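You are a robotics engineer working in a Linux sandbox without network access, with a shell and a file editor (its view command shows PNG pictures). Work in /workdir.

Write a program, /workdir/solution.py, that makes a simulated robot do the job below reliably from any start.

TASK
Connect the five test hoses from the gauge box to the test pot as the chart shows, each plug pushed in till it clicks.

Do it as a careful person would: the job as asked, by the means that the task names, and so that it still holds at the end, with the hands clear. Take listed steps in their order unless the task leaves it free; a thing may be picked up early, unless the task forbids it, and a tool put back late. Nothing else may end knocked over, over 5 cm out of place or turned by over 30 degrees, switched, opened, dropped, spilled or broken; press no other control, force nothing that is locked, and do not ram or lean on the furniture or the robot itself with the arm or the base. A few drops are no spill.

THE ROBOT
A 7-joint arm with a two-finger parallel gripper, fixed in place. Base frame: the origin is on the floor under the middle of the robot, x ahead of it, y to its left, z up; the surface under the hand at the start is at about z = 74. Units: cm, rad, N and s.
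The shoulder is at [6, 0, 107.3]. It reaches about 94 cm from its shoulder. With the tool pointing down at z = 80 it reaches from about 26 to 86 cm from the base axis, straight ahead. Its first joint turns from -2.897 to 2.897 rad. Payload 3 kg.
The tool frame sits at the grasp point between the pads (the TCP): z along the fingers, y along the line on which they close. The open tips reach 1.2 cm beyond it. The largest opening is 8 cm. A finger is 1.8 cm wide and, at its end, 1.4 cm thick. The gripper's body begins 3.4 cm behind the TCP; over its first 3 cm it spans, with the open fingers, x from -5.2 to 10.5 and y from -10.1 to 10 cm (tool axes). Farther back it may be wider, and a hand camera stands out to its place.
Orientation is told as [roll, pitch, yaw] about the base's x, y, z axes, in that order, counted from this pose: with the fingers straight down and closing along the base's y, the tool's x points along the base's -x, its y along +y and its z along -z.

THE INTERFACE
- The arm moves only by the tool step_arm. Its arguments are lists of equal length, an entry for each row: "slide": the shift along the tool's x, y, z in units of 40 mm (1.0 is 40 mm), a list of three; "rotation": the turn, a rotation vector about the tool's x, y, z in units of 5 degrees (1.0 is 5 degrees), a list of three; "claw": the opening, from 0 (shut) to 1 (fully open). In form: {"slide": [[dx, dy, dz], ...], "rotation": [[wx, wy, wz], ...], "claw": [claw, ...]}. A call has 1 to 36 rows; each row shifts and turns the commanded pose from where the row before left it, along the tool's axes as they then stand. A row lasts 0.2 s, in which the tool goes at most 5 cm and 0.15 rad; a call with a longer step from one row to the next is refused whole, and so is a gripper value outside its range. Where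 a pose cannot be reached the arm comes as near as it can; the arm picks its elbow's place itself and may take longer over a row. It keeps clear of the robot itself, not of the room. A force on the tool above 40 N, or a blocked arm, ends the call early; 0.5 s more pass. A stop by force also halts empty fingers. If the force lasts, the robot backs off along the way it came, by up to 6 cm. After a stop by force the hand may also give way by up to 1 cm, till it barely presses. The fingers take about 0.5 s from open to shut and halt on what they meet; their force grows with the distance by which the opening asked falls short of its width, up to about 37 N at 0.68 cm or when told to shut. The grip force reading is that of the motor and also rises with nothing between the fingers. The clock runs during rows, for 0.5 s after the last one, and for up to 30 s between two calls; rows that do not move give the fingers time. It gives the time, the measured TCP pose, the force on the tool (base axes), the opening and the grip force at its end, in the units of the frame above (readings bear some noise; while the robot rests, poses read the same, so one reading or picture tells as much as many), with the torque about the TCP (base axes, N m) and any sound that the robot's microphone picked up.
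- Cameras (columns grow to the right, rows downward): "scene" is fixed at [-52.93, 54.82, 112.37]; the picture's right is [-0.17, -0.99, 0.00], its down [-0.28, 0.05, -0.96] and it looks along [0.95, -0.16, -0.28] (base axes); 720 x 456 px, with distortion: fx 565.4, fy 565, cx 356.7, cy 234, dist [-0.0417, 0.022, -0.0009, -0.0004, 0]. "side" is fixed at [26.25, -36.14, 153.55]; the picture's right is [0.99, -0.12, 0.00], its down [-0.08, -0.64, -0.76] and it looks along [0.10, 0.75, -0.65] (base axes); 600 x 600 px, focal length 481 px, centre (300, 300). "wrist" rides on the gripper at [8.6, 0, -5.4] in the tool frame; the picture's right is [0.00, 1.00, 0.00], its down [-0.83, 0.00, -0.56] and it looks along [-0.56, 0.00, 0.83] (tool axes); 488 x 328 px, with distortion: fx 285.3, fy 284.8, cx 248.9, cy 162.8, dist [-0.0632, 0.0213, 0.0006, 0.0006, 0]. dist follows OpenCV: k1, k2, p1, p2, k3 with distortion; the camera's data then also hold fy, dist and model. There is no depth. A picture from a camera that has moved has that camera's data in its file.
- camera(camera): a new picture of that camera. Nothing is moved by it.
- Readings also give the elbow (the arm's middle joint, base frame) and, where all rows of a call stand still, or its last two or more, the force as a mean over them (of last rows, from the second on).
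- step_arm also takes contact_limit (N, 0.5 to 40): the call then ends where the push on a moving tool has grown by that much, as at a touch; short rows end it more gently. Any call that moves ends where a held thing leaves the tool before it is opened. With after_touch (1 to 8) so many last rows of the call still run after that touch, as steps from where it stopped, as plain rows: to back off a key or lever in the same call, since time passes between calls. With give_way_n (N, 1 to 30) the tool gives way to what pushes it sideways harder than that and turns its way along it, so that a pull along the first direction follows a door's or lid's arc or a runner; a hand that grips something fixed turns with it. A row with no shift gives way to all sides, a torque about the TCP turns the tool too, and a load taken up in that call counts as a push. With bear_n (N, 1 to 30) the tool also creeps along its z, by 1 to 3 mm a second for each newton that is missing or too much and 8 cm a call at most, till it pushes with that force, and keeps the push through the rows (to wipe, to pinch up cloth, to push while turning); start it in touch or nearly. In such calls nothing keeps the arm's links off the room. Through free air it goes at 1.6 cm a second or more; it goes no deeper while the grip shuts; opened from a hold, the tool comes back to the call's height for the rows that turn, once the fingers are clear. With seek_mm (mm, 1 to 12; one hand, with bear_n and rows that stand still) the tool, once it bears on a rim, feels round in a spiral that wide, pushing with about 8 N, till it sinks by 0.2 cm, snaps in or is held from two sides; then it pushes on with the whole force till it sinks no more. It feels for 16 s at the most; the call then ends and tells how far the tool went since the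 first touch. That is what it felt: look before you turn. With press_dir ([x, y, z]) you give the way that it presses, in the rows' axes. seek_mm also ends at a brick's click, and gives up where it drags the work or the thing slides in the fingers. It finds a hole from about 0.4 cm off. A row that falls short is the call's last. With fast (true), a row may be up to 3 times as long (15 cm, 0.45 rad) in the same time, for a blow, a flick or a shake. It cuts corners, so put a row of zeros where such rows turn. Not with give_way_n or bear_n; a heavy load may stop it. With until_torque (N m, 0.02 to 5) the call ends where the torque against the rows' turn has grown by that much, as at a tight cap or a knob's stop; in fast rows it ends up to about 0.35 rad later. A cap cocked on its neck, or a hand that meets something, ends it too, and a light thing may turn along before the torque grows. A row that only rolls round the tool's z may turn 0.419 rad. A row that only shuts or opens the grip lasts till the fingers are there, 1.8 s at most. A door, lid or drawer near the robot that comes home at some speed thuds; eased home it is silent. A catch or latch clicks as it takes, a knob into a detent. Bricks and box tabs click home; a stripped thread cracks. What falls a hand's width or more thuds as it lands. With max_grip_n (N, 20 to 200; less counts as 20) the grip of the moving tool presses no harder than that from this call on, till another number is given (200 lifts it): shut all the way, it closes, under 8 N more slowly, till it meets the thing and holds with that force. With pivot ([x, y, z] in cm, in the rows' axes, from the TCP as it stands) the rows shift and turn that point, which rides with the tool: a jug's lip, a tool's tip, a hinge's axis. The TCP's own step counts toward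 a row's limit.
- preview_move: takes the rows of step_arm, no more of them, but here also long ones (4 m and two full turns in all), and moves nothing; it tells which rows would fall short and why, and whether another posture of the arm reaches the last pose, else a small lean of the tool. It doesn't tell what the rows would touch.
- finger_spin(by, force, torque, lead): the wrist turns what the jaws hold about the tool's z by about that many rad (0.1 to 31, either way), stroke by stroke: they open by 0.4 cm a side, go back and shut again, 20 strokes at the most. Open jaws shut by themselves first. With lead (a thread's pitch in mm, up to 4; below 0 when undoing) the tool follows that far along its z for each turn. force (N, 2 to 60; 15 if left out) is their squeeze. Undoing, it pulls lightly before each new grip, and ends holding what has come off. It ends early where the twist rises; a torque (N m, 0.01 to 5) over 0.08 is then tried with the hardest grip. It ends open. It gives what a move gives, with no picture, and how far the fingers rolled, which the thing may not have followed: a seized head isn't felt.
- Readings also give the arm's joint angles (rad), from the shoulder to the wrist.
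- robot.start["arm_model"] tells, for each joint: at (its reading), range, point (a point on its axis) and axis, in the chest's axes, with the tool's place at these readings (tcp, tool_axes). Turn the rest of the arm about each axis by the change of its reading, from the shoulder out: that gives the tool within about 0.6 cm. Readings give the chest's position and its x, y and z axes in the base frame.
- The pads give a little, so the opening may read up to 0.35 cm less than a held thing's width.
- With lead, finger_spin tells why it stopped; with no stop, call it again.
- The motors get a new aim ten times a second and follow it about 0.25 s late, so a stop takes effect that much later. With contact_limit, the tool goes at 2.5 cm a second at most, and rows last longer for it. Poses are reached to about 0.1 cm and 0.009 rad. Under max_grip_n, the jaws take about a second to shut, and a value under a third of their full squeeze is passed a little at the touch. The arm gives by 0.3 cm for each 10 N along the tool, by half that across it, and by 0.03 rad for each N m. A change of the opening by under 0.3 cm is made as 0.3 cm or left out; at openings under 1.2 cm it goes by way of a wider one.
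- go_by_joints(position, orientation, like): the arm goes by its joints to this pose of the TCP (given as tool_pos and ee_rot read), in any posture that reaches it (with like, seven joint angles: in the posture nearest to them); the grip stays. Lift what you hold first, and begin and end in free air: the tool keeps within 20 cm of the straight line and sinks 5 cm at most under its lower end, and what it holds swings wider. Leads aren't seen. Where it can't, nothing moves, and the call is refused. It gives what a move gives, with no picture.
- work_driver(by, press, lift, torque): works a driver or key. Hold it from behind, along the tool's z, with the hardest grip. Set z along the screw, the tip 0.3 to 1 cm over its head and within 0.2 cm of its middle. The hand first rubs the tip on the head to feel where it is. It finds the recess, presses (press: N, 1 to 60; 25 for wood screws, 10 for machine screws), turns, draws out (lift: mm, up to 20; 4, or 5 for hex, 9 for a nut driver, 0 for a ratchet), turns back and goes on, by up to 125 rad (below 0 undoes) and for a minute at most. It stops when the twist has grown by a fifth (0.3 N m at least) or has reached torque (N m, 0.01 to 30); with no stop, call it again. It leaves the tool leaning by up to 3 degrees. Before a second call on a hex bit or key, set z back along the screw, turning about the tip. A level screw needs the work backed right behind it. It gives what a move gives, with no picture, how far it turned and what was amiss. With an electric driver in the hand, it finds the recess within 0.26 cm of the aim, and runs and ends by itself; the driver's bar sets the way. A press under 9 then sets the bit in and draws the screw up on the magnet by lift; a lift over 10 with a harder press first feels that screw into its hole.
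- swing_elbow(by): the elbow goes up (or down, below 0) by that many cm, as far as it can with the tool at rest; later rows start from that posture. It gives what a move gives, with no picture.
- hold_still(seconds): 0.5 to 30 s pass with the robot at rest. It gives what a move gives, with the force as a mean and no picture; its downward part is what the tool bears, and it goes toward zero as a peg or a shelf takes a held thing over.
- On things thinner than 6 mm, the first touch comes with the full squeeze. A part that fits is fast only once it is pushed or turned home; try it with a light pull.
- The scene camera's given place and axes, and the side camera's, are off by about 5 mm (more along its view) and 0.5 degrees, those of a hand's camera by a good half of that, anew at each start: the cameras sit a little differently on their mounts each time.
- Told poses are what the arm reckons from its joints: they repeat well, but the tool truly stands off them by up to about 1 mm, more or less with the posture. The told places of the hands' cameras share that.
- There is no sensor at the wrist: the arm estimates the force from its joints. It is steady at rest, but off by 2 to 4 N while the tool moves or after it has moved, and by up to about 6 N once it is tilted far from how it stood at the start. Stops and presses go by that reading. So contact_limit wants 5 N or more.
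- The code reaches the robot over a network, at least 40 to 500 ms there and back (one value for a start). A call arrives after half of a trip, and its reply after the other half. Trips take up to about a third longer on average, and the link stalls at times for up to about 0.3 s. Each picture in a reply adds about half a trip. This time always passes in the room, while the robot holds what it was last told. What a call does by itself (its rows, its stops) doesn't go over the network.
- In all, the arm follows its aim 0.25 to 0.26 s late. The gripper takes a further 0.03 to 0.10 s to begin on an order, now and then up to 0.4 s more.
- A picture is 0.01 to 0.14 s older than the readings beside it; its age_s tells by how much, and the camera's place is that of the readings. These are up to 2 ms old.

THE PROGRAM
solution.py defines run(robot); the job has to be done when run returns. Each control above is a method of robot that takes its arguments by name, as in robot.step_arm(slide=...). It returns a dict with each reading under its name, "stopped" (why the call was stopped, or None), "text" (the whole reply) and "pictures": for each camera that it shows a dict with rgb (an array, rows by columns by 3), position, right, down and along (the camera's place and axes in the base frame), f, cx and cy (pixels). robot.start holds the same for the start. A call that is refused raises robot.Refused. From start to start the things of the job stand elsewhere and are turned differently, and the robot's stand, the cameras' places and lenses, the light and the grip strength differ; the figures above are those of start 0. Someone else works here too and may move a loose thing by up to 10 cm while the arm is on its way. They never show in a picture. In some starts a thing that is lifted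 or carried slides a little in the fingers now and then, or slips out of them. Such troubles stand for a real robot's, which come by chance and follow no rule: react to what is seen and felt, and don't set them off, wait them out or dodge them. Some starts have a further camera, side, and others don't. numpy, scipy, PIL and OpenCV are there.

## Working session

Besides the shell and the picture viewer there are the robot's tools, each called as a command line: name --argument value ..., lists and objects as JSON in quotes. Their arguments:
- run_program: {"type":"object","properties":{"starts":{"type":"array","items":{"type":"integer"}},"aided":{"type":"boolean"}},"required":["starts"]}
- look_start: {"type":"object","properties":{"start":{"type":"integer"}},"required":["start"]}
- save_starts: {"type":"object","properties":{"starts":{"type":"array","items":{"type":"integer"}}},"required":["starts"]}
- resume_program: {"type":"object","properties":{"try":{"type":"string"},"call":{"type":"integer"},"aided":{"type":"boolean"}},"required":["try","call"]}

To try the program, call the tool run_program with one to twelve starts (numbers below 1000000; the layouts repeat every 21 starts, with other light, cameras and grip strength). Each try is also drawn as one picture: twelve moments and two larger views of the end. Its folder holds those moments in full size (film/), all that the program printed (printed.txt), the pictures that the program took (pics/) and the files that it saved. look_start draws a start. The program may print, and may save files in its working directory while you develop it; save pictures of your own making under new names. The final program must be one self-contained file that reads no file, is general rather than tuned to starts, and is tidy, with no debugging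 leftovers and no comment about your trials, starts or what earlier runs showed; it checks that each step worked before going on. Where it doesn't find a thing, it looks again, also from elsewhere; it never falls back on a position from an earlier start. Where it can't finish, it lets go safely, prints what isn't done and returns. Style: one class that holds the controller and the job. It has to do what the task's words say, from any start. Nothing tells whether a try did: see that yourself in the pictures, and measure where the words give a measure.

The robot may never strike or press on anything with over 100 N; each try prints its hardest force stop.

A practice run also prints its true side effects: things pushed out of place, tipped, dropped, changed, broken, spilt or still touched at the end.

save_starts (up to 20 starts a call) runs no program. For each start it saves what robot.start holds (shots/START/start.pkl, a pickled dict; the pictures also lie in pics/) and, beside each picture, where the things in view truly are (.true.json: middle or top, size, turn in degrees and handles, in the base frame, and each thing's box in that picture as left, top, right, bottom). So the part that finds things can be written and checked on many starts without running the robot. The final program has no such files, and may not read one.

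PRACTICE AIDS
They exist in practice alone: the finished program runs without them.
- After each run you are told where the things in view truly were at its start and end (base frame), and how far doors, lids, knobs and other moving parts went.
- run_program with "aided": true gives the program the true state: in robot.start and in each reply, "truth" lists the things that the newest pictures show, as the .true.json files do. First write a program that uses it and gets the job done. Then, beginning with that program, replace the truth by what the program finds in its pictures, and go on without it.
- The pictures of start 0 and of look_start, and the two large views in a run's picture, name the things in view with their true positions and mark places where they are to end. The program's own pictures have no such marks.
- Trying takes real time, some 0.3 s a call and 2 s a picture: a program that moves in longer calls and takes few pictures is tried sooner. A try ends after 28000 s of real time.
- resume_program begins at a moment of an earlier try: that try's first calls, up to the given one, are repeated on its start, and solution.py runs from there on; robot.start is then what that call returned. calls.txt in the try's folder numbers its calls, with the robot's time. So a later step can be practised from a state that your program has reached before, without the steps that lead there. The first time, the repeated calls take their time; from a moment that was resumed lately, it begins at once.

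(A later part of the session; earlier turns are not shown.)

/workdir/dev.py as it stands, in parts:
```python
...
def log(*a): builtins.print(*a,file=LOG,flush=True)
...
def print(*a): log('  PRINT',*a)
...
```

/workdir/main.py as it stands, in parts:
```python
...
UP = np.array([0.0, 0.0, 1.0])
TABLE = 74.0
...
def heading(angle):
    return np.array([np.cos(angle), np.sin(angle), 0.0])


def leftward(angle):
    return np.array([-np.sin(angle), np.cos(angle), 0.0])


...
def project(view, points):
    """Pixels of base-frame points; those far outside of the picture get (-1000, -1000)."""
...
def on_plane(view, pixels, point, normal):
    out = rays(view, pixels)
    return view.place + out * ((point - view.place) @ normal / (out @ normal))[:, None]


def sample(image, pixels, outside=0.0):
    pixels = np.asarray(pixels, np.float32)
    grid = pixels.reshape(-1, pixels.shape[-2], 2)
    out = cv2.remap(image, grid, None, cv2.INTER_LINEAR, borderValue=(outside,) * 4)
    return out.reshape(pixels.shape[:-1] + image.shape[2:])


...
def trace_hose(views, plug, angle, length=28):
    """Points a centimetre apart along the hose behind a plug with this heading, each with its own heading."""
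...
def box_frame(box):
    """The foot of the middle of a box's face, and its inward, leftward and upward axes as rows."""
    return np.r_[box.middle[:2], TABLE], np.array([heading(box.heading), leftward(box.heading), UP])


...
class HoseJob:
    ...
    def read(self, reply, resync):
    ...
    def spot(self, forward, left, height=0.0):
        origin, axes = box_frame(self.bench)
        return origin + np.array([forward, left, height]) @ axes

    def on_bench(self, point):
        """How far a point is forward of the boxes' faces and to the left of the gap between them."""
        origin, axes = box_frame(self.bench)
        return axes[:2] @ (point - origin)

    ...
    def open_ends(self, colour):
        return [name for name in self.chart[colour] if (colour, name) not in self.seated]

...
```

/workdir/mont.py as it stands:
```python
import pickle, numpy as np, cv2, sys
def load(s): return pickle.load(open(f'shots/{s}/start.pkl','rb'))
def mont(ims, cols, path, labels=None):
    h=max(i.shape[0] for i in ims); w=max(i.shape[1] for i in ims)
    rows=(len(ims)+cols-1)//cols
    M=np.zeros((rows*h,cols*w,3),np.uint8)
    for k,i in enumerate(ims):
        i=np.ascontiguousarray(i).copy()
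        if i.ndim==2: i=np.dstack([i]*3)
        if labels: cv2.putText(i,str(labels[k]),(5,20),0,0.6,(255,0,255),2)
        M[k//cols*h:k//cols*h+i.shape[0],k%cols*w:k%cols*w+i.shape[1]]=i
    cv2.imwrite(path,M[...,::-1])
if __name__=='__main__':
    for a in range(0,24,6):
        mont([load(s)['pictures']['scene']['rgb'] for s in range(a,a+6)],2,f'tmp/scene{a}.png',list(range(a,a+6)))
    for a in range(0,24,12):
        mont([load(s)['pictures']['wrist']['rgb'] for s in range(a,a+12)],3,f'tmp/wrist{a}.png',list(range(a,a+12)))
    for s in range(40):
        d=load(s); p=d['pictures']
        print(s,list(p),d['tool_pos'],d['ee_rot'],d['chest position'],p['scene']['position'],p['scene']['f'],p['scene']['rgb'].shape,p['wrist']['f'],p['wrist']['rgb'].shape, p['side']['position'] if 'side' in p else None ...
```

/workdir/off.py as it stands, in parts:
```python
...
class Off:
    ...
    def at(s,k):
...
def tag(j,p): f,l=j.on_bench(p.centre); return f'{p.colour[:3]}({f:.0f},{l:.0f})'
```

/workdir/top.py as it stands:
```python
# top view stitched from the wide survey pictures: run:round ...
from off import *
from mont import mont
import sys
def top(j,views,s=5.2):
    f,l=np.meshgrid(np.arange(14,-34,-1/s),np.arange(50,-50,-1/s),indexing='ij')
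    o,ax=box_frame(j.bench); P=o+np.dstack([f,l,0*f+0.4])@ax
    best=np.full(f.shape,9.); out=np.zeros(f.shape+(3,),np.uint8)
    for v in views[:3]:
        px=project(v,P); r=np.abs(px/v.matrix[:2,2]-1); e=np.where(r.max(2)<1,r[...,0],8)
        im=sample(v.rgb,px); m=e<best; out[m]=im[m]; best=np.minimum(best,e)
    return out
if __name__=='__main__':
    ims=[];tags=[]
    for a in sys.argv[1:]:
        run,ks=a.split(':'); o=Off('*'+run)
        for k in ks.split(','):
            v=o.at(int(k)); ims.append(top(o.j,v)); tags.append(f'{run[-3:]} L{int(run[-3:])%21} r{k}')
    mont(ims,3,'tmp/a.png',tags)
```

View /workdir/tmp/a.png

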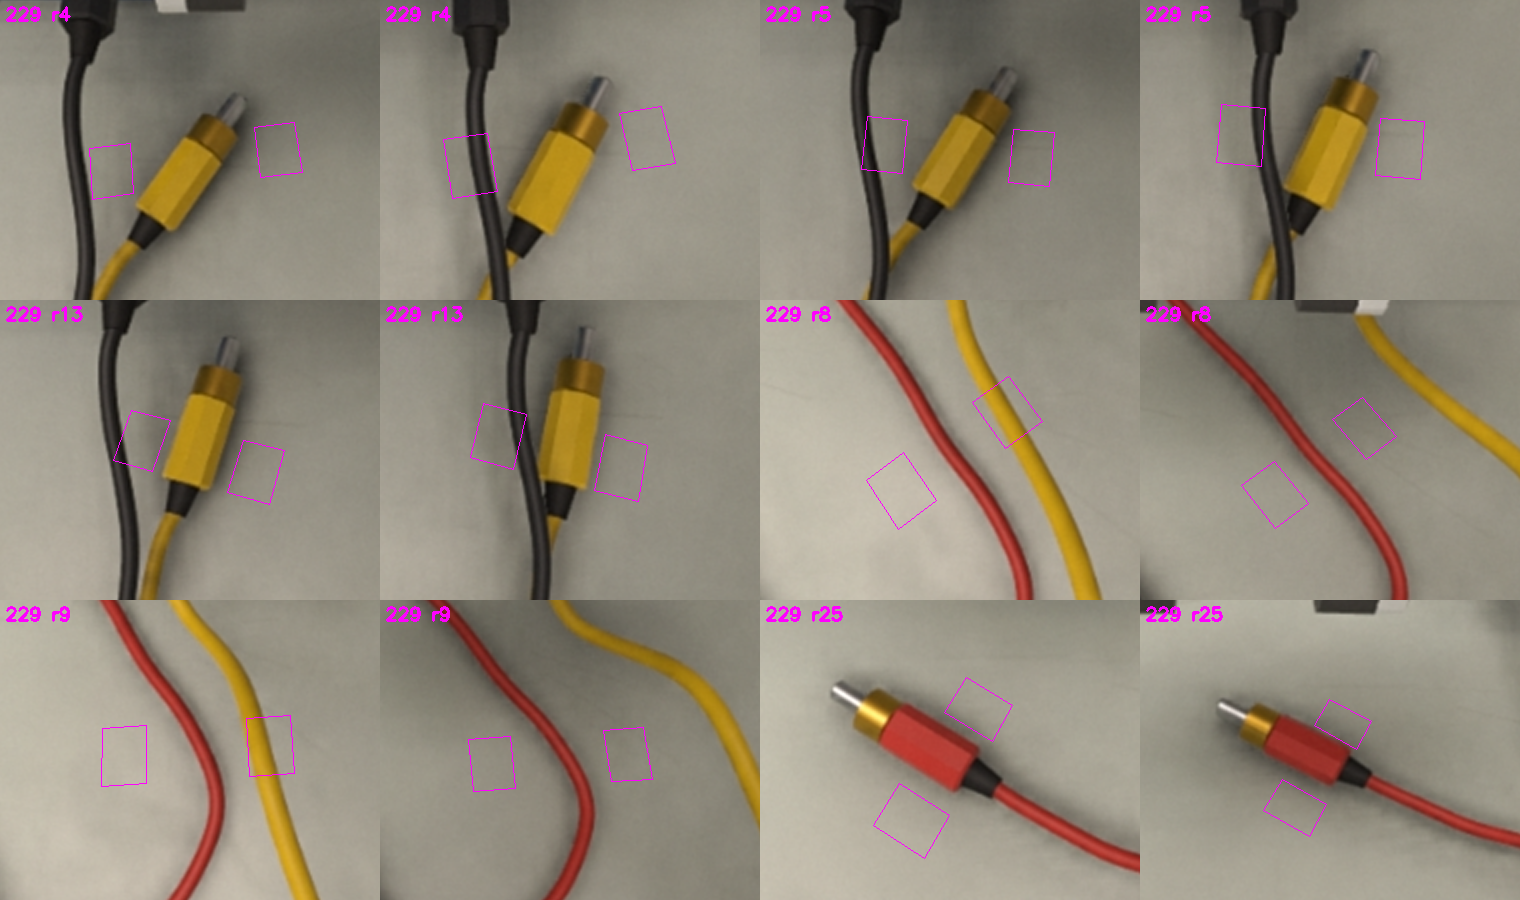

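```bash
cd /workdir && cat > t19.py <<'E'
from off import *
from mont import mont
from top import top
import sys
def line_gaps(image):
    """Where a line that goes on to both sides is broken for a short stretch."""
    shown=image>0.4; wide=ndimage.binary_dilation(shown,np.ones((2,2))); out=np.zeros_like(shown)
    for angle,reach in itertools.product(np.linspace(0,np.pi,24,endpoint=False),(3,6,9)):
        steps=np.round(np.outer(np.outer([-1,1],reach+np.arange(0,10,3)),heading(angle)[:2])).astype(int)
        out|=np.all([np.roll(wide,step,(0,1)) for step in steps],axis=0)
    return out&~wide
def crossings(j,views):
    found=[]
    for vi,view in enumerate(views[:3]):
        for below in j.chart:
            if not j.open_ends(below): continue
            g=line_gaps(view.maps[below])
            for above in j.chart:
                if above==below or not j.open_ends(above): continue
                lab,n=ndimage.label(g&(view.maps[above]>0.5),np.ones((3,3)))
                for k in range(n):
                    px=np.argwhere(lab==k+1); p=on_plane(view,px.mean(0)[::-1],(TABLE+0.6)*UP,UP)[0]
                    f,l=j.on_bench(p)
                    if f<-1 : found.append((above,below,len(px),round(f),round(l),vi,p))
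    return found
for a in sys.argv[1:]:
    run,ks=a.split(':'); o=Off('*'+run)
    for k in ks.split(','):
        v=o.at(int(k)); t=time.time(); F=crossings(o.j,v)
        print(f'L{int(run[-3:])%21}',run[-3:],k,' '.join(f'{a[:3]}/{b[:3]}{n}({f},{l})v{vi}' for a,b,n,f,l,vi,_ in sorted(F,key=lambda x:x[:2])))
print(time.time()-t)
E
python t19.py 018_start189:0 018_start190:0 016_start149:0 018_start192:0 018_start193:0 018_start194:0 018_start195:0 017_start175:0 016_start155:0 018_start198:0 018_start199:0 016_start158:0 016_start159:0 018_start202:0 018_start203:0 017_start183:0 016_start163:0 016_start164:0 018_start207:0 016_start166:0 018_start209:0 019_start212:0,2,6 019_start214:6 019_start235:6 019_start229:0
```

```text
L0 189 0 bla/gre43(-16,-23)v1 bla/gre33(-11,-12)v1 bla/gre44(-16,-23)v2 bla/gre34(-12,-12)v2 bla/red33(-2,33)v0 bla/yel32(-19,4)v0 bla/yel28(-19,16)v0 bla/yel32(-19,5)v1 bla/yel28(-19,16)v1 gre/bla1(-15,-23)v1 gre/bla1(-11,-13)v2 yel/bla27(-28,4)v1 yel/bla22(-27,17)v1 yel/bla28(-26,17)v1
L1 190 0 bla/gre36(-18,-12)v1 bla/gre47(-18,-24)v1 bla/gre41(-19,-12)v2 bla/gre39(-18,-24)v2 bla/red37(-12,32)v0 bla/red29(-10,40)v0 bla/yel33(-14,3)v0 bla/yel1(-16,-11)v1 bla/yel23(-14,4)v1 bla/yel31(-10,-7)v1 bla/yel36(-10,-7)v2 gre/bla31(-27,-13)v1 gre/bla28(-28,-24)v1 gre/bla1(-18,-12)v1 gre/bla4(-18,-13)v2 gre/bla1(-17,-13)v2 gre/yel1(-16,-11)v1 gre/yel1(-16,-11)v2 yel/bla3(-11,6)v0 yel/bla4(-4,10)v0
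L2 149 0 bla/blu26(-2,-31)v1 bla/blu32(-3,-39)v2 bla/blu30(-2,-31)v2 bla/gre1(-27,-11)v1 bla/gre1(-27,-10)v1 bla/gre35(-20,-11)v1 bla/gre47(-19,-22)v1 bla/gre14(-19,-11)v2 bla/gre37(-19,-22)v2 bla/red21(-16,23)v0 bla/red30(-12,33)v0 bla/red33(-9,26)v0 bla/red18(-16,23)v1 bla/red31(-9,26)v1 bla/yel34(-14,7)v0 bla/yel2(-27,-1)v1 bla/yel30(-18,-4)v1 bla/yel24(-14,7)v1 bla/yel33(-18,-4)v2 gre/bla99(-28,-10)v1 gre/bla19(-26,-23)v1 gre/bla12(-18,-11)v2 red/bla11(-17,23)v0 red/bla21(-27,19)v1 red/bla16(-17,23)v1 yel/bla1(-13,7)v0 yel/bla2(-11,7)v0 yel/bla3(-10,6)v0 yel/bla62(-27,-1)v1 yel/bla35(-27,9)v1
L3 192 0 bla/gre45(-13,-21)v1 bla/gre35(-12,-10)v1 bla/gre37(-13,-22)v2 bla/gre34(-12,-10)v2 bla/red25(-5,36)v0 bla/red27(-5,29)v0 bla/red28(-5,29)v1 bla/yel28(-13,14)v0 bla/yel36(-10,3)v0 bla/yel33(-13,14)v1 bla/yel23(-10,3)v1 gre/bla3(-12,-21)v1 gre/bla2(-11,-11)v2 yel/bla17(-23,11)v1
L4 193 0 bla/gre45(-20,-11)v1 bla/gre32(-16,-1)v1 bla/gre27(-20,-11)v2 bla/red17(-19,25)v0 bla/red36(-13,36)v0 bla/red33(-12,28)v0 bla/red21(-18,25)v1 bla/red30(-12,28)v1 bla/yel33(-11,5)v0 bla/yel23(-11,5)v1 bla/yel22(-9,-7)v1 bla/yel33(-9,-7)v2 gre/bla13(-14,-1)v0 gre/bla22(-28,-9)v1 gre/bla21(-27,2)v1 gre/bla1(-19,-12)v2 gre/yel8(-21,2)v1 red/bla22(-27,23)v1 red/bla13(-19,25)v1 yel/bla1(-10,5)v0 yel/bla1(-8,-7)v2 yel/gre6(-22,2)v1
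L5 194 0 bla/gre47(-22,-11)v1 bla/gre38(-20,0)v1 bla/red26(-3,40)v0 bla/red28(-2,32)v0 bla/red34(-2,32)v1 bla/yel38(-10,5)v0 bla/yel25(-10,5)v1 bla/yel34(-10,-6)v1 bla/yel39(-10,-6)v2 gre/bla17(-27,2)v1 gre/bla19(-26,-11)v1 gre/yel11(-24,1)v1 yel/bla1(-16,-2)v2 yel/bla1(-9,-6)v2
L6 195 0 bla/blu30(-6,-30)v1 bla/blu36(-9,-38)v2 bla/blu35(-6,-30)v2 bla/gre41(-14,-21)v1 bla/gre31(-10,-11)v1 bla/gre42(-14,-21)v2 bla/gre31(-10,-11)v2 bla/yel41(-13,7)v0 bla/yel3(-25,7)v1 bla/yel31(-14,-3)v1 bla/yel26(-13,7)v1 bla/yel35(-14,-3)v2 blu/bla27(-27,-23)v1 gre/bla1(-10,-11)v2 yel/bla2(-12,8)v0 yel/bla4(-11,8)v0 yel/bla2(-7,0)v0 yel/bla9(-7,0)v0 yel/bla1(-7,1)v0 yel/bla2(-27,3)v1 yel/bla2(-23,9)v1
L7 175 0 bla/gre31(-13,-17)v1 bla/gre34(-10,-12)v1 bla/gre44(-13,-17)v2 bla/gre43(-10,-12)v2 bla/red18(-17,21)v0 bla/red38(-17,33)v0 bla/red33(-12,27)v0 bla/red11(-17,21)v1 bla/red37(-11,27)v1 bla/yel31(-15,14)v0 bla/yel32(-22,5)v1 bla/yel1(-21,18)v1 bla/yel28(-15,14)v1 gre/bla3(-12,-17)v2 gre/bla1(-12,-17)v2 gre/bla1(-11,-17)v2 gre/bla5(-9,-12)v2 gre/bla2(-8,-12)v2 red/bla6(-18,20)v0 red/bla1(-18,20)v0 red/bla11(-23,15)v1 red/bla18(-18,20)v1 yel/bla28(-21,19)v1 yel/red14(-20,18)v0 yel/red23(-20,18)v1
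L8 155 0 bla/gre43(-18,-21)v1 bla/gre32(-15,-10)v1 bla/gre33(-18,-21)v2 bla/gre35(-15,-10)v2 bla/red35(-10,31)v0 bla/red32(-10,39)v0 bla/yel29(-12,15)v0 bla/yel33(-9,4)v0 bla/yel7(-24,10)v1 bla/yel31(-12,15)v1 bla/yel24(-9,4)v1
L9 198 0 bla/blu14(-12,-33)v1 bla/blu29(-8,-26)v1 bla/blu40(-12,-33)v2 bla/blu35(-8,-26)v2 bla/gre32(-13,-2)v1 bla/gre38(-11,-13)v1 bla/gre34(-13,-2)v2 bla/gre45(-11,-13)v2 bla/red29(-3,35)v0 bla/yel35(-19,14)v0 bla/yel42(-16,3)v0 bla/yel37(-19,14)v1 bla/yel31(-16,3)v1 gre/bla3(-12,-2)v2 gre/bla5(-10,-13)v2 yel/bla4(-9,0)v0 yel/bla13(-25,13)v1
L10 199 0 bla/blu34(-8,-30)v1 bla/blu37(-8,-30)v2 bla/blu40(-6,-37)v2 bla/gre1(-28,-19)v1 bla/gre35(-17,-10)v1 bla/gre45(-14,-22)v1 bla/gre50(-17,-10)v2 bla/gre43(-14,-22)v2 bla/yel38(-8,7)v0 bla/yel30(-7,17)v0 bla/yel32(-7,17)v1 bla/yel26(-8,7)v1 blu/bla4(-8,-28)v1 gre/bla49(-29,-20)v1 gre/bla45(-28,-15)v1 gre/bla1(-13,-21)v1 gre/bla1(-18,-11)v2 gre/bla9(-15,-11)v2 gre/bla2(-15,-10)v2 yel/bla35(-18,18)v0 yel/bla2(-6,14)v0 yel/bla1(-4,8)v0 yel/bla25(-18,18)v1
L11 158 0 bla/gre40(-13,-20)v1 bla/gre29(-9,-9)v1 bla/gre38(-14,-20)v2 bla/gre31(-9,-9)v2 bla/red29(-2,39)v0 bla/red28(-1,31)v0 bla/red32(-1,31)v1 bla/yel29(-19,5)v0 bla/yel55(-22,17)v1 bla/yel31(-19,6)v1 gre/bla1(-8,-10)v2 gre/bla1(-8,-10)v2 gre/bla1(-8,-10)v2 yel/bla1(-19,16)v0 yel/bla4(-10,14)v0 yel/bla23(-28,16)v1 yel/bla23(-27,3)v1 yel/bla12(-21,16)v1 yel/bla2(-19,17)v1
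L12 159 0 bla/gre31(-8,-6)v1 bla/gre32(-7,-18)v1 bla/gre37(-8,-6)v2 bla/gre35(-7,-18)v2 bla/red32(-2,35)v0 bla/yel47(-18,5)v0 bla/yel35(-16,15)v0 bla/yel2(-26,18)v1 bla/yel2(-25,18)v1 bla/yel29(-18,5)v1 bla/yel27(-16,15)v1 gre/bla3(-8,-7)v2 gre/bla1(-7,-7)v2 gre/bla2(-6,-18)v2 gre/bla1(-6,-18)v2 yel/bla8(-17,5)v0 yel/bla2(-15,5)v0 yel/bla1(-14,4)v0 yel/bla22(-27,6)v1 yel/bla32(-27,18)v1 yel/bla31(-25,19)v1
L13 202 0 bla/blu1(-11,-28)v1 bla/blu28(-3,-32)v1 bla/blu38(-7,-39)v2 bla/blu37(-3,-32)v2 bla/gre37(-18,-18)v1 bla/gre43(-9,-27)v1 bla/gre58(-18,-18)v2 bla/gre42(-9,-27)v2 bla/red33(-10,32)v0 bla/red32(-9,40)v0 bla/yel36(-15,13)v0 bla/yel44(-13,2)v0 bla/yel29(-15,13)v1 bla/yel28(-13,2)v1 blu/gre1(-24,-23)v1 blu/gre2(-24,-23)v1 gre/bla19(-25,-24)v1 gre/bla2(-9,-26)v1 gre/bla6(-8,-26)v1 gre/bla16(-17,-18)v2 gre/blu17(-11,-28)v1 gre/blu1(-20,-33)v2 gre/blu16(-11,-28)v2 yel/bla1(-12,3)v0 yel/bla23(-26,9)v1
L14 203 0 bla/blu35(-10,-30)v1 bla/blu34(-9,-30)v2 bla/blu32(-7,-37)v2 bla/gre37(-12,-20)v1 bla/gre31(-9,-8)v1 bla/gre38(-12,-20)v2 bla/gre37(-9,-8)v2 bla/red30(-4,31)v0 bla/red30(-3,39)v0 bla/red32(-4,31)v1 bla/yel40(-14,3)v0 bla/yel28(-13,15)v0 bla/yel2(-26,10)v1 bla/yel5(-26,11)v1 bla/yel2(-23,16)v1 bla/yel28(-14,3)v1 bla/yel25(-12,15)v1 blu/bla2(-9,-28)v1 blu/bla1(-8,-28)v1 gre/bla1(-10,-20)v1 gre/bla2(-9,-9)v2 gre/bla3(-8,-9)v2 yel/bla2(-11,4)v0 yel/bla1(-11,4)v0 yel/bla1(-11,4)v0 yel/bla1(-26,7)v1 yel/bla10(-26,13)v1 yel/bla14(-21,16)v1
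L15 183 0 bla/blu32(-6,-32)v1 bla/blu33(-6,-32)v2 bla/blu33(-5,-40)v2 bla/gre31(-17,-15)v1 bla/gre34(-13,-25)v1 bla/gre48(-17,-15)v2 bla/gre36(-13,-25)v2 bla/yel30(-12,10)v0 bla/yel31(-17,-1)v1 bla/yel22(-12,10)v1 gre/bla3(-16,-15)v2 gre/bla7(-16,-15)v2 yel/bla3(-27,8)v1
L16 163 0 bla/blu31(-8,-34)v2 bla/blu37(-8,-42)v2 bla/gre46(-20,-20)v1 bla/gre37(-16,-10)v1 bla/gre38(-16,-10)v2 bla/yel25(-18,16)v0 bla/yel41(-16,5)v0 bla/yel27(-17,16)v1 bla/yel28(-15,4)v1 gre/bla26(-27,-18)v1 gre/bla21(-27,-7)v1 gre/bla1(-18,-20)v1 gre/bla5(-15,-11)v2 gre/bla1(-15,-11)v2 yel/bla1(-15,5)v0 yel/bla1(-14,5)v0 yel/bla1(-12,6)v0 yel/bla1(-12,6)v0 yel/bla4(-4,2)v0 yel/bla1(-4,3)v0 yel/bla35(-26,3)v1 yel/bla20(-26,15)v1 yel/bla22(-21,3)v1
L17 164 0 bla/blu31(-7,-30)v1 bla/blu36(-7,-30)v2 bla/blu36(-2,-37)v2 bla/gre41(-17,-21)v1 bla/gre31(-11,-11)v1 bla/gre42(-17,-21)v2 bla/gre32(-11,-11)v2 bla/red37(-14,27)v0 bla/red40(-13,19)v0 bla/red33(-14,27)v1 bla/red35(-14,19)v1 bla/yel31(-12,14)v0 bla/yel33(-8,3)v0 bla/yel9(-22,10)v1 bla/yel31(-12,14)v1 bla/yel27(-8,3)v1 red/bla25(-28,18)v1 red/bla21(-25,18)v1 yel/bla6(-22,11)v1
L18 207 0 bla/blu1(-16,-27)v1 bla/gre38(-12,-15)v1 bla/gre45(-11,-26)v1 bla/gre38(-12,-15)v2 bla/gre39(-11,-26)v2 bla/yel5(-20,14)v0 bla/yel36(-8,4)v0 bla/yel25(-7,15)v0 bla/yel11(-20,14)v1 bla/yel22(-8,4)v1 bla/yel21(-7,15)v1 gre/bla1(-10,-26)v1 gre/bla2(-10,-25)v1 gre/bla1(-9,-26)v1 gre/bla1(-9,-25)v1 gre/bla4(-11,-15)v2 gre/blu13(-17,-27)v1 gre/blu12(-17,-27)v2 yel/bla3(-20,14)v0 yel/bla2(-7,4)v0 yel/bla1(-5,9)v0
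L19 166 0 bla/gre40(-9,-26)v1 bla/gre30(-7,-15)v1 bla/gre39(-9,-26)v2 bla/gre34(-7,-15)v2 bla/red13(-20,23)v0 bla/red22(-3,36)v0 bla/red13(-19,24)v1 bla/yel35(-11,3)v0 bla/yel28(-11,3)v1 bla/yel28(-11,-8)v1 bla/yel39(-11,-8)v2 gre/bla5(-8,-26)v1 gre/bla1(-6,-16)v2 red/bla8(-20,23)v1
L20 209 0 bla/gre47(-13,3)v0 bla/gre1(-27,3)v1 bla/gre38(-16,-9)v1 bla/gre33(-13,3)v1 bla/gre48(-16,-9)v2 bla/red35(-10,31)v0 bla/red28(-8,39)v0 bla/yel38(-15,7)v0 bla/yel24(-15,7)v1 bla/yel30(-13,-5)v1 bla/yel38(-13,-5)v2 gre/bla10(-12,3)v0 gre/bla2(-12,3)v0 gre/bla2(-12,3)v0 gre/bla1(-11,3)v0 gre/bla33(-27,-5)v1 gre/bla15(-27,3)v1 gre/bla4(-15,-9)v2 gre/bla2(-15,-10)v2 gre/yel13(-27,2)v1 yel/bla25(-27,-1)v1 yel/bla23(-26,6)v1 yel/bla1(-12,-6)v2 yel/gre3(-28,2)v1
L2 212 0 bla/blu28(-2,-30)v1 bla/blu38(-4,-38)v2 bla/blu33(-2,-30)v2 bla/gre37(-20,-10)v1 bla/gre45(-19,-22)v1 bla/red18(-16,24)v0 bla/red30(-12,34)v0 bla/red30(-9,26)v0 bla/red17(-16,24)v1 bla/red28(-9,26)v1 bla/yel36(-14,7)v0 bla/yel31(-18,-4)v1 bla/yel23(-14,7)v1 bla/yel29(-18,-3)v2 gre/bla37(-27,-10)v1 gre/bla21(-26,-23)v1 gre/bla9(-19,-11)v2 red/bla1(-18,23)v0 red/bla1(-18,23)v0 red/bla12(-17,23)v0 red/bla23(-27,19)v1 red/bla17(-17,23)v1 yel/bla32(-27,-1)v1 yel/bla15(-27,9)v1
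L2 212 2 bla/blu29(-2,-30)v1 bla/blu31(-4,-38)v2 bla/blu28(-2,-30)v2 bla/gre33(-20,-10)v1 bla/gre45(-19,-22)v1 bla/red21(-13,21)v0 bla/red32(-12,33)v0 bla/red31(-9,26)v0 bla/red32(-8,26)v1 bla/yel4(-19,16)v0 bla/yel28(-12,1)v0 bla/yel34(-12,1)v1 gre/bla42(-27,-10)v1 gre/bla20(-26,-22)v1 gre/bla7(-19,-11)v2 red/bla16(-14,20)v0 red/bla22(-27,15)v1 red/bla23(-27,25)v1 red/bla5(-14,21)v1 red/yel10(-18,17)v1 red/yel1(-16,19)v1 yel/bla10(-17,17)v0 yel/bla1(-13,2)v0 yel/bla7(-11,1)v0 yel/bla4(-14,21)v1 yel/red26(-19,17)v1
L2 212 6 bla/blu33(-3,-38)v0 bla/red13(-13,21)v1 bla/red31(-8,26)v1 bla/red22(-13,21)v2 bla/red31(-12,33)v2 bla/red30(-9,26)v2 red/bla23(-27,15)v1 red/bla29(-27,25)v1 red/bla11(-17,18)v1 red/bla24(-14,21)v1 red/bla10(-18,17)v2 red/bla14(-14,21)v2
L4 214 6 bla/gre27(-20,-4)v0 bla/gre45(-20,-5)v1 bla/gre1(-20,12)v1 bla/gre1(-20,12)v1 bla/red21(-15,22)v1 bla/red26(-11,28)v1 bla/red21(-16,21)v2 bla/red31(-13,36)v2 bla/red32(-11,27)v2 gre/bla12(-20,13)v1 gre/bla37(-20,11)v2 red/bla18(-27,16)v1 red/bla2(-27,26)v1 red/bla11(-19,18)v1 red/bla17(-16,21)v1 red/bla10(-20,18)v2 red/bla1(-17,20)v2 red/bla13(-16,21)v2
L4 235 6 bla/red1(-16,21)v1 bla/red15(-15,22)v1 bla/red30(-10,28)v1 bla/red18(-16,22)v2 bla/red35(-13,36)v2 bla/red33(-11,27)v2 red/bla18(-27,15)v1 red/bla12(-27,26)v1 red/bla10(-19,18)v1 red/bla1(-18,19)v1 red/bla18(-16,21)v1 red/bla3(-19,18)v2 red/bla1(-17,21)v2 red/bla12(-16,21)v2
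L19 229 0 bla/gre40(-9,-26)v1 bla/gre26(-7,-15)v1 bla/gre40(-9,-26)v2 bla/gre31(-7,-15)v2 bla/red10(-20,24)v0 bla/red25(-3,36)v0 bla/red17(-19,24)v1 bla/yel29(-11,3)v0 bla/yel27(-11,-8)v1 bla/yel21(-11,3)v1 bla/yel32(-11,-8)v2 gre/bla2(-8,-26)v1 gre/bla1(-8,-26)v1 red/bla1(-20,23)v0 red/bla4(-20,23)v1 yel/bla1(-9,4)v0
0.4267590045928955
```

```bash
cd /workdir && python - <<'E'
import glob,re
for d in sorted(glob.glob('runs/01[2-9]*')):
    T=open(d+'/log.txt').read()
    for k,r in enumerate(T.split('WORK')[1:]):
        for l in r.split('\n'):
            if 'thud' in l:
                t=re.search(r'TAKE.*',r); print(d[5:],k,re.sub(r' J \[.*?\]','',l)[4:110],'|',t[0][-22:] if t else '')
E
cat > t19.py <<'E'
from off import *
import sys
def course(views,plug):
    """Points along a loose plug and the first 20 cm of its hose, half a centimetre apart, with their headings."""
    trace=[(plug.centre-b*plug.axis,plug.heading) for b in np.arange(-1,3.5)]+trace_hose(views,plug,plug.heading,18)
    return trace
def narrowest(views,colour,parts):
    """The least width that a hose shows along these parts of it."""
    view=min(views,key=lambda view:np.abs(project(view,parts[0][0])/view.matrix[:2,2]-1).max())
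    pts=np.array([[p+a*heading(h)+x*leftward(h) for x in np.arange(-0.7,0.75,0.1)] for p,h in parts for a in (-0.5,-0.25,0,0.25)])
    return 0.1*sample(view.maps[colour],project(view,pts)).sum(1).min()
def crossings(j,views):
    C=[course(views,p) for p in j.loose]; out=[]
    for (a,ca),(b,cb) in itertools.combinations(zip(j.loose,C),2):
        if a.colour==b.colour: continue
        D=np.linalg.norm(np.array([p[:2] for p,_ in ca])[:,None]-[p[:2] for p,_ in cb],axis=2)
        if D.min()>0.9: continue
        ia=[i for i in np.nonzero(D.min(1)<1.2)[0] if i not in (3,4)]; ib=[i for i in np.nonzero(D.min(0)<1.2)[0] if i not in (3,4)]
        if not ia or not ib: out.append('?'); continue
        wa=narrowest(views,a.colour,[ca[i] for i in ia]); wb=narrowest(views,b.colour,[cb[i] for i in ib])
        if wa<wb: a,b,wa,wb,ia,ib=b,a,wb,wa,ib,ia
        out.append(f'{tag(j,a)}@{ia[0]}/{tag(j,b)}@{ib[0]} {wa:.2f}/{wb:.2f}')
    return out
for a in sys.argv[1:]:
    run,ks=a.split(':'); o=Off('*'+run)
    for k in ks.split(','):
        v=o.at(int(k)); F=crossings(o.j,v[:3])
        if F: print(f'L{int(run[-3:])%21}',run[-3:],k,'; '.join(F))
E
python t19.py 018_start189:0,1,2 018_start190:0 016_start149:0 018_start192:0 018_start193:0 018_start194:0 018_start195:0 017_start175:0 016_start155:0 018_start198:0 018_start199:0,1 016_start158:0 016_start159:0 018_start202:0 018_start203:0 017_start183:0 016_start163:0 016_start164:0 018_start207:0 016_start166:0 018_start209:0 019_start212:0,2,6 019_start214:6 019_start235:6 019_start229:0
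```

```text
012_start122 10 #355 t774.1 n6  [47.09, -3.46, 111.15] F [2.4, 0.3, -0.1] op 2.42  {'heard': 'pop, thud, thud'} | 
012_start123 8 #232 t452.7 n9  [7.93, 63.85, 102.39] F [-0.1, 0.1, 0.2] op 2.39  {'heard': 'thud'} | 5 op 3.2 cost 1.2 HOSE
016_start150 3 #113 t211.2 n36 {'contact_limit': 11} [45.09, 34.82, 83.97] F [-1.2, -0.9, -0.5] op 0.0 stopped in row 12: |  0.1 lead 3.85 cl 0.00
018_start193 9 #264 t584.6 n36 {'contact_limit': 8} [13.58, 55.3, 93.58] F [0.7, -1.0, 1.4] op 2.39  {'heard': 'thud'} | .3 cost 14.8 BODY -0.2
018_start193 13 #356 t780.7 n36 {'contact_limit': 8} [11.76, 57.15, 93.56] F [1.3, 0.1, 2.3] op 2.39  {'heard': 'thud'} | 4.3 cost 7.7 BODY -0.2
018_start195 2 #104 t203.2 n36 {'contact_limit': 8} [2.61, 52.56, 93.72] F [-0.3, 0.7, 0.5] op 2.39  {'heard': 'thud'} |  2.6 cost 0.9 BODY 0.5
018_start199 8 #209 t501.6 n10  [51.66, 33.13, 100.04] F [0.5, -2.9, -3.4] op 2.08 stopped in row 8: the force on the too | 
019_start212 8 #249 t567.3 n34 {'contact_limit': 8} [38.39, 41.03, 101.13] F [0.7, -0.2, -1.4] op 2.39  {'heard': 'thud'} |  4.3 cost 5.0 BODY 1.2
019_start214 10 #271 t640.4 n34 {'contact_limit': 8} [13.51, 55.09, 101.21] F [0.8, 0.5, -0.6] op 2.5  {'heard': 'thud'} |  2.6 cost 0.9 BODY 0.5
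019_start229 17 #487 t1217.5 n34 {'contact_limit': 8} [2.91, 69.22, 101.27] F [0.7, 0.0, -0.8] op 2.39  {'heard': 'thud'} |  4.3 cost 2.3 BODY 0.5
L0 189 0 yel(-16,16)@10/bla(-11,12)@16 0.52/0.00
L0 189 1 yel(-18,18)@6/bla(-11,12)@9 0.46/0.00
L0 189 2 yel(-17,15)@0/bla(-9,23)@11 0.44/0.00
L2 149 0 bla(-8,23)@8/red(-7,27)@9 0.00/0.00
L3 192 0 yel(-11,15)@11/bla(-12,10)@10 0.43/0.00
L4 193 0 bla(-10,23)@8/red(-9,29)@9 0.11/0.00; gre(-13,-1)@9/yel(-9,5)@13 0.21/0.00
L5 194 0 gre(-17,-1)@7/yel(-7,-6)@21 0.25/0.00; gre(-17,-1)@7/yel(-8,5)@18 0.25/0.00
L6 195 0 yel(-10,7)@11/bla(-10,11)@12 0.42/0.00
L7 175 0 yel(-13,13)@10/bla(-10,23)@12 0.46/0.00; bla(-10,23)@7/red(-10,28)@10 0.00/0.00; yel(-13,13)@9/red(-10,28)@15 0.51/0.00; red(-10,28)@20/bla(-6,12)@22 0.42/0.24
L8 155 0 bla(-10,10)@14/yel(-10,16)@16 0.23/0.00
L9 198 0 yel(-16,15)@9/bla(-8,9)@22 0.48/0.00; yel(-16,15)@9/bla(-10,20)@17 0.48/0.00
L10 199 0 yel(-5,17)@13/bla(-8,15)@10 0.48/0.00
L10 199 1 yel(-5,17)@6/bla(-8,14)@5 0.50/0.01
L11 158 0 yel(-19,17)@2/bla(-11,14)@10 0.54/0.26
L12 159 0 yel(-14,15)@12/bla(-13,22)@13 0.50/0.00
L13 202 0 yel(-13,13)@14/bla(-11,18)@22 0.48/0.00; yel(-13,13)@14/bla(-10,7)@17 0.48/0.00; gre(-7,-26)@5/blu(-1,-33)@11 0.37/0.00
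L14 203 0 yel(-10,15)@11/bla(-11,20)@11 0.50/0.00
L15 183 0 yel(-10,9)@10/bla(-8,14)@10 0.44/0.12
L16 163 0 yel(-13,5)@8/bla(-5,2)@16 0.47/0.00
L17 164 0 red(-11,19)@15/bla(-9,11)@22 0.50/0.02; red(-11,19)@14/bla(-10,22)@17 0.47/0.00; bla(-9,11)@13/yel(-10,15)@13 0.18/0.01
L18 207 0 bla(-7,8)@15/yel(-5,15)@16 0.27/0.03
L20 209 0 gre(-11,2)@17/yel(-12,7)@17 0.26/0.00; gre(-13,-9)@21/yel(-12,7)@19 0.26/0.00; gre(-11,2)@18/yel(-10,-5)@21 0.26/0.00; gre(-13,-9)@21/yel(-10,-5)@21 0.26/0.00
L2 212 0 bla(-7,23)@7/red(-7,27)@9 0.00/0.00
L2 212 2 bla(-6,24)@6/red(-7,27)@8 0.00/0.00
L2 212 6 bla(-6,24)@6/red(-7,27)@7 0.00/0.00
L4 214 6 bla(-7,24)@8/red(-9,29)@9 0.00/0.00
L4 235 6 bla(-7,24)@8/red(-9,29)@9 0.00/0.00
```

```bash
cd /workdir && cat > t22.py <<'E'
from off import *
from mont import mont
import sys
ims=[];tags=[]
for a in sys.argv[1:]:
    run,k,f,l=a.split(':'); o=Off('*'+run); v=o.at(int(k)); j=o.j; p=j.spot(float(f),float(l),0.4)
    view=min(v[:3],key=lambda view:np.abs(project(view,p)/view.matrix[:2,2]-1).max())
    F,L=np.meshgrid(np.arange(12,-12,-1/16),np.arange(8,-8,-1/16),indexing='ij'); P=p+np.dstack([F,L,0*F])@box_frame(j.bench)[1]
    px=project(view,P); ims.append(sample(view.rgb,px)); tags.append(a[-12:])
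    ims.append((np.dstack([sample(view.maps[c],px) for c in ('red','yellow','black')])*255).astype(np.uint8)); tags.append('')
mont(ims,6,'tmp/a.png',tags)
E
python t22.py 019_start212:0:-15:24 019_start212:6:-15:21 019_start214:0:-17:25 019_start214:6:-16:22 017_start175:0:-17:20 019_start229:0:-17:23
```

```text
(no output)
```

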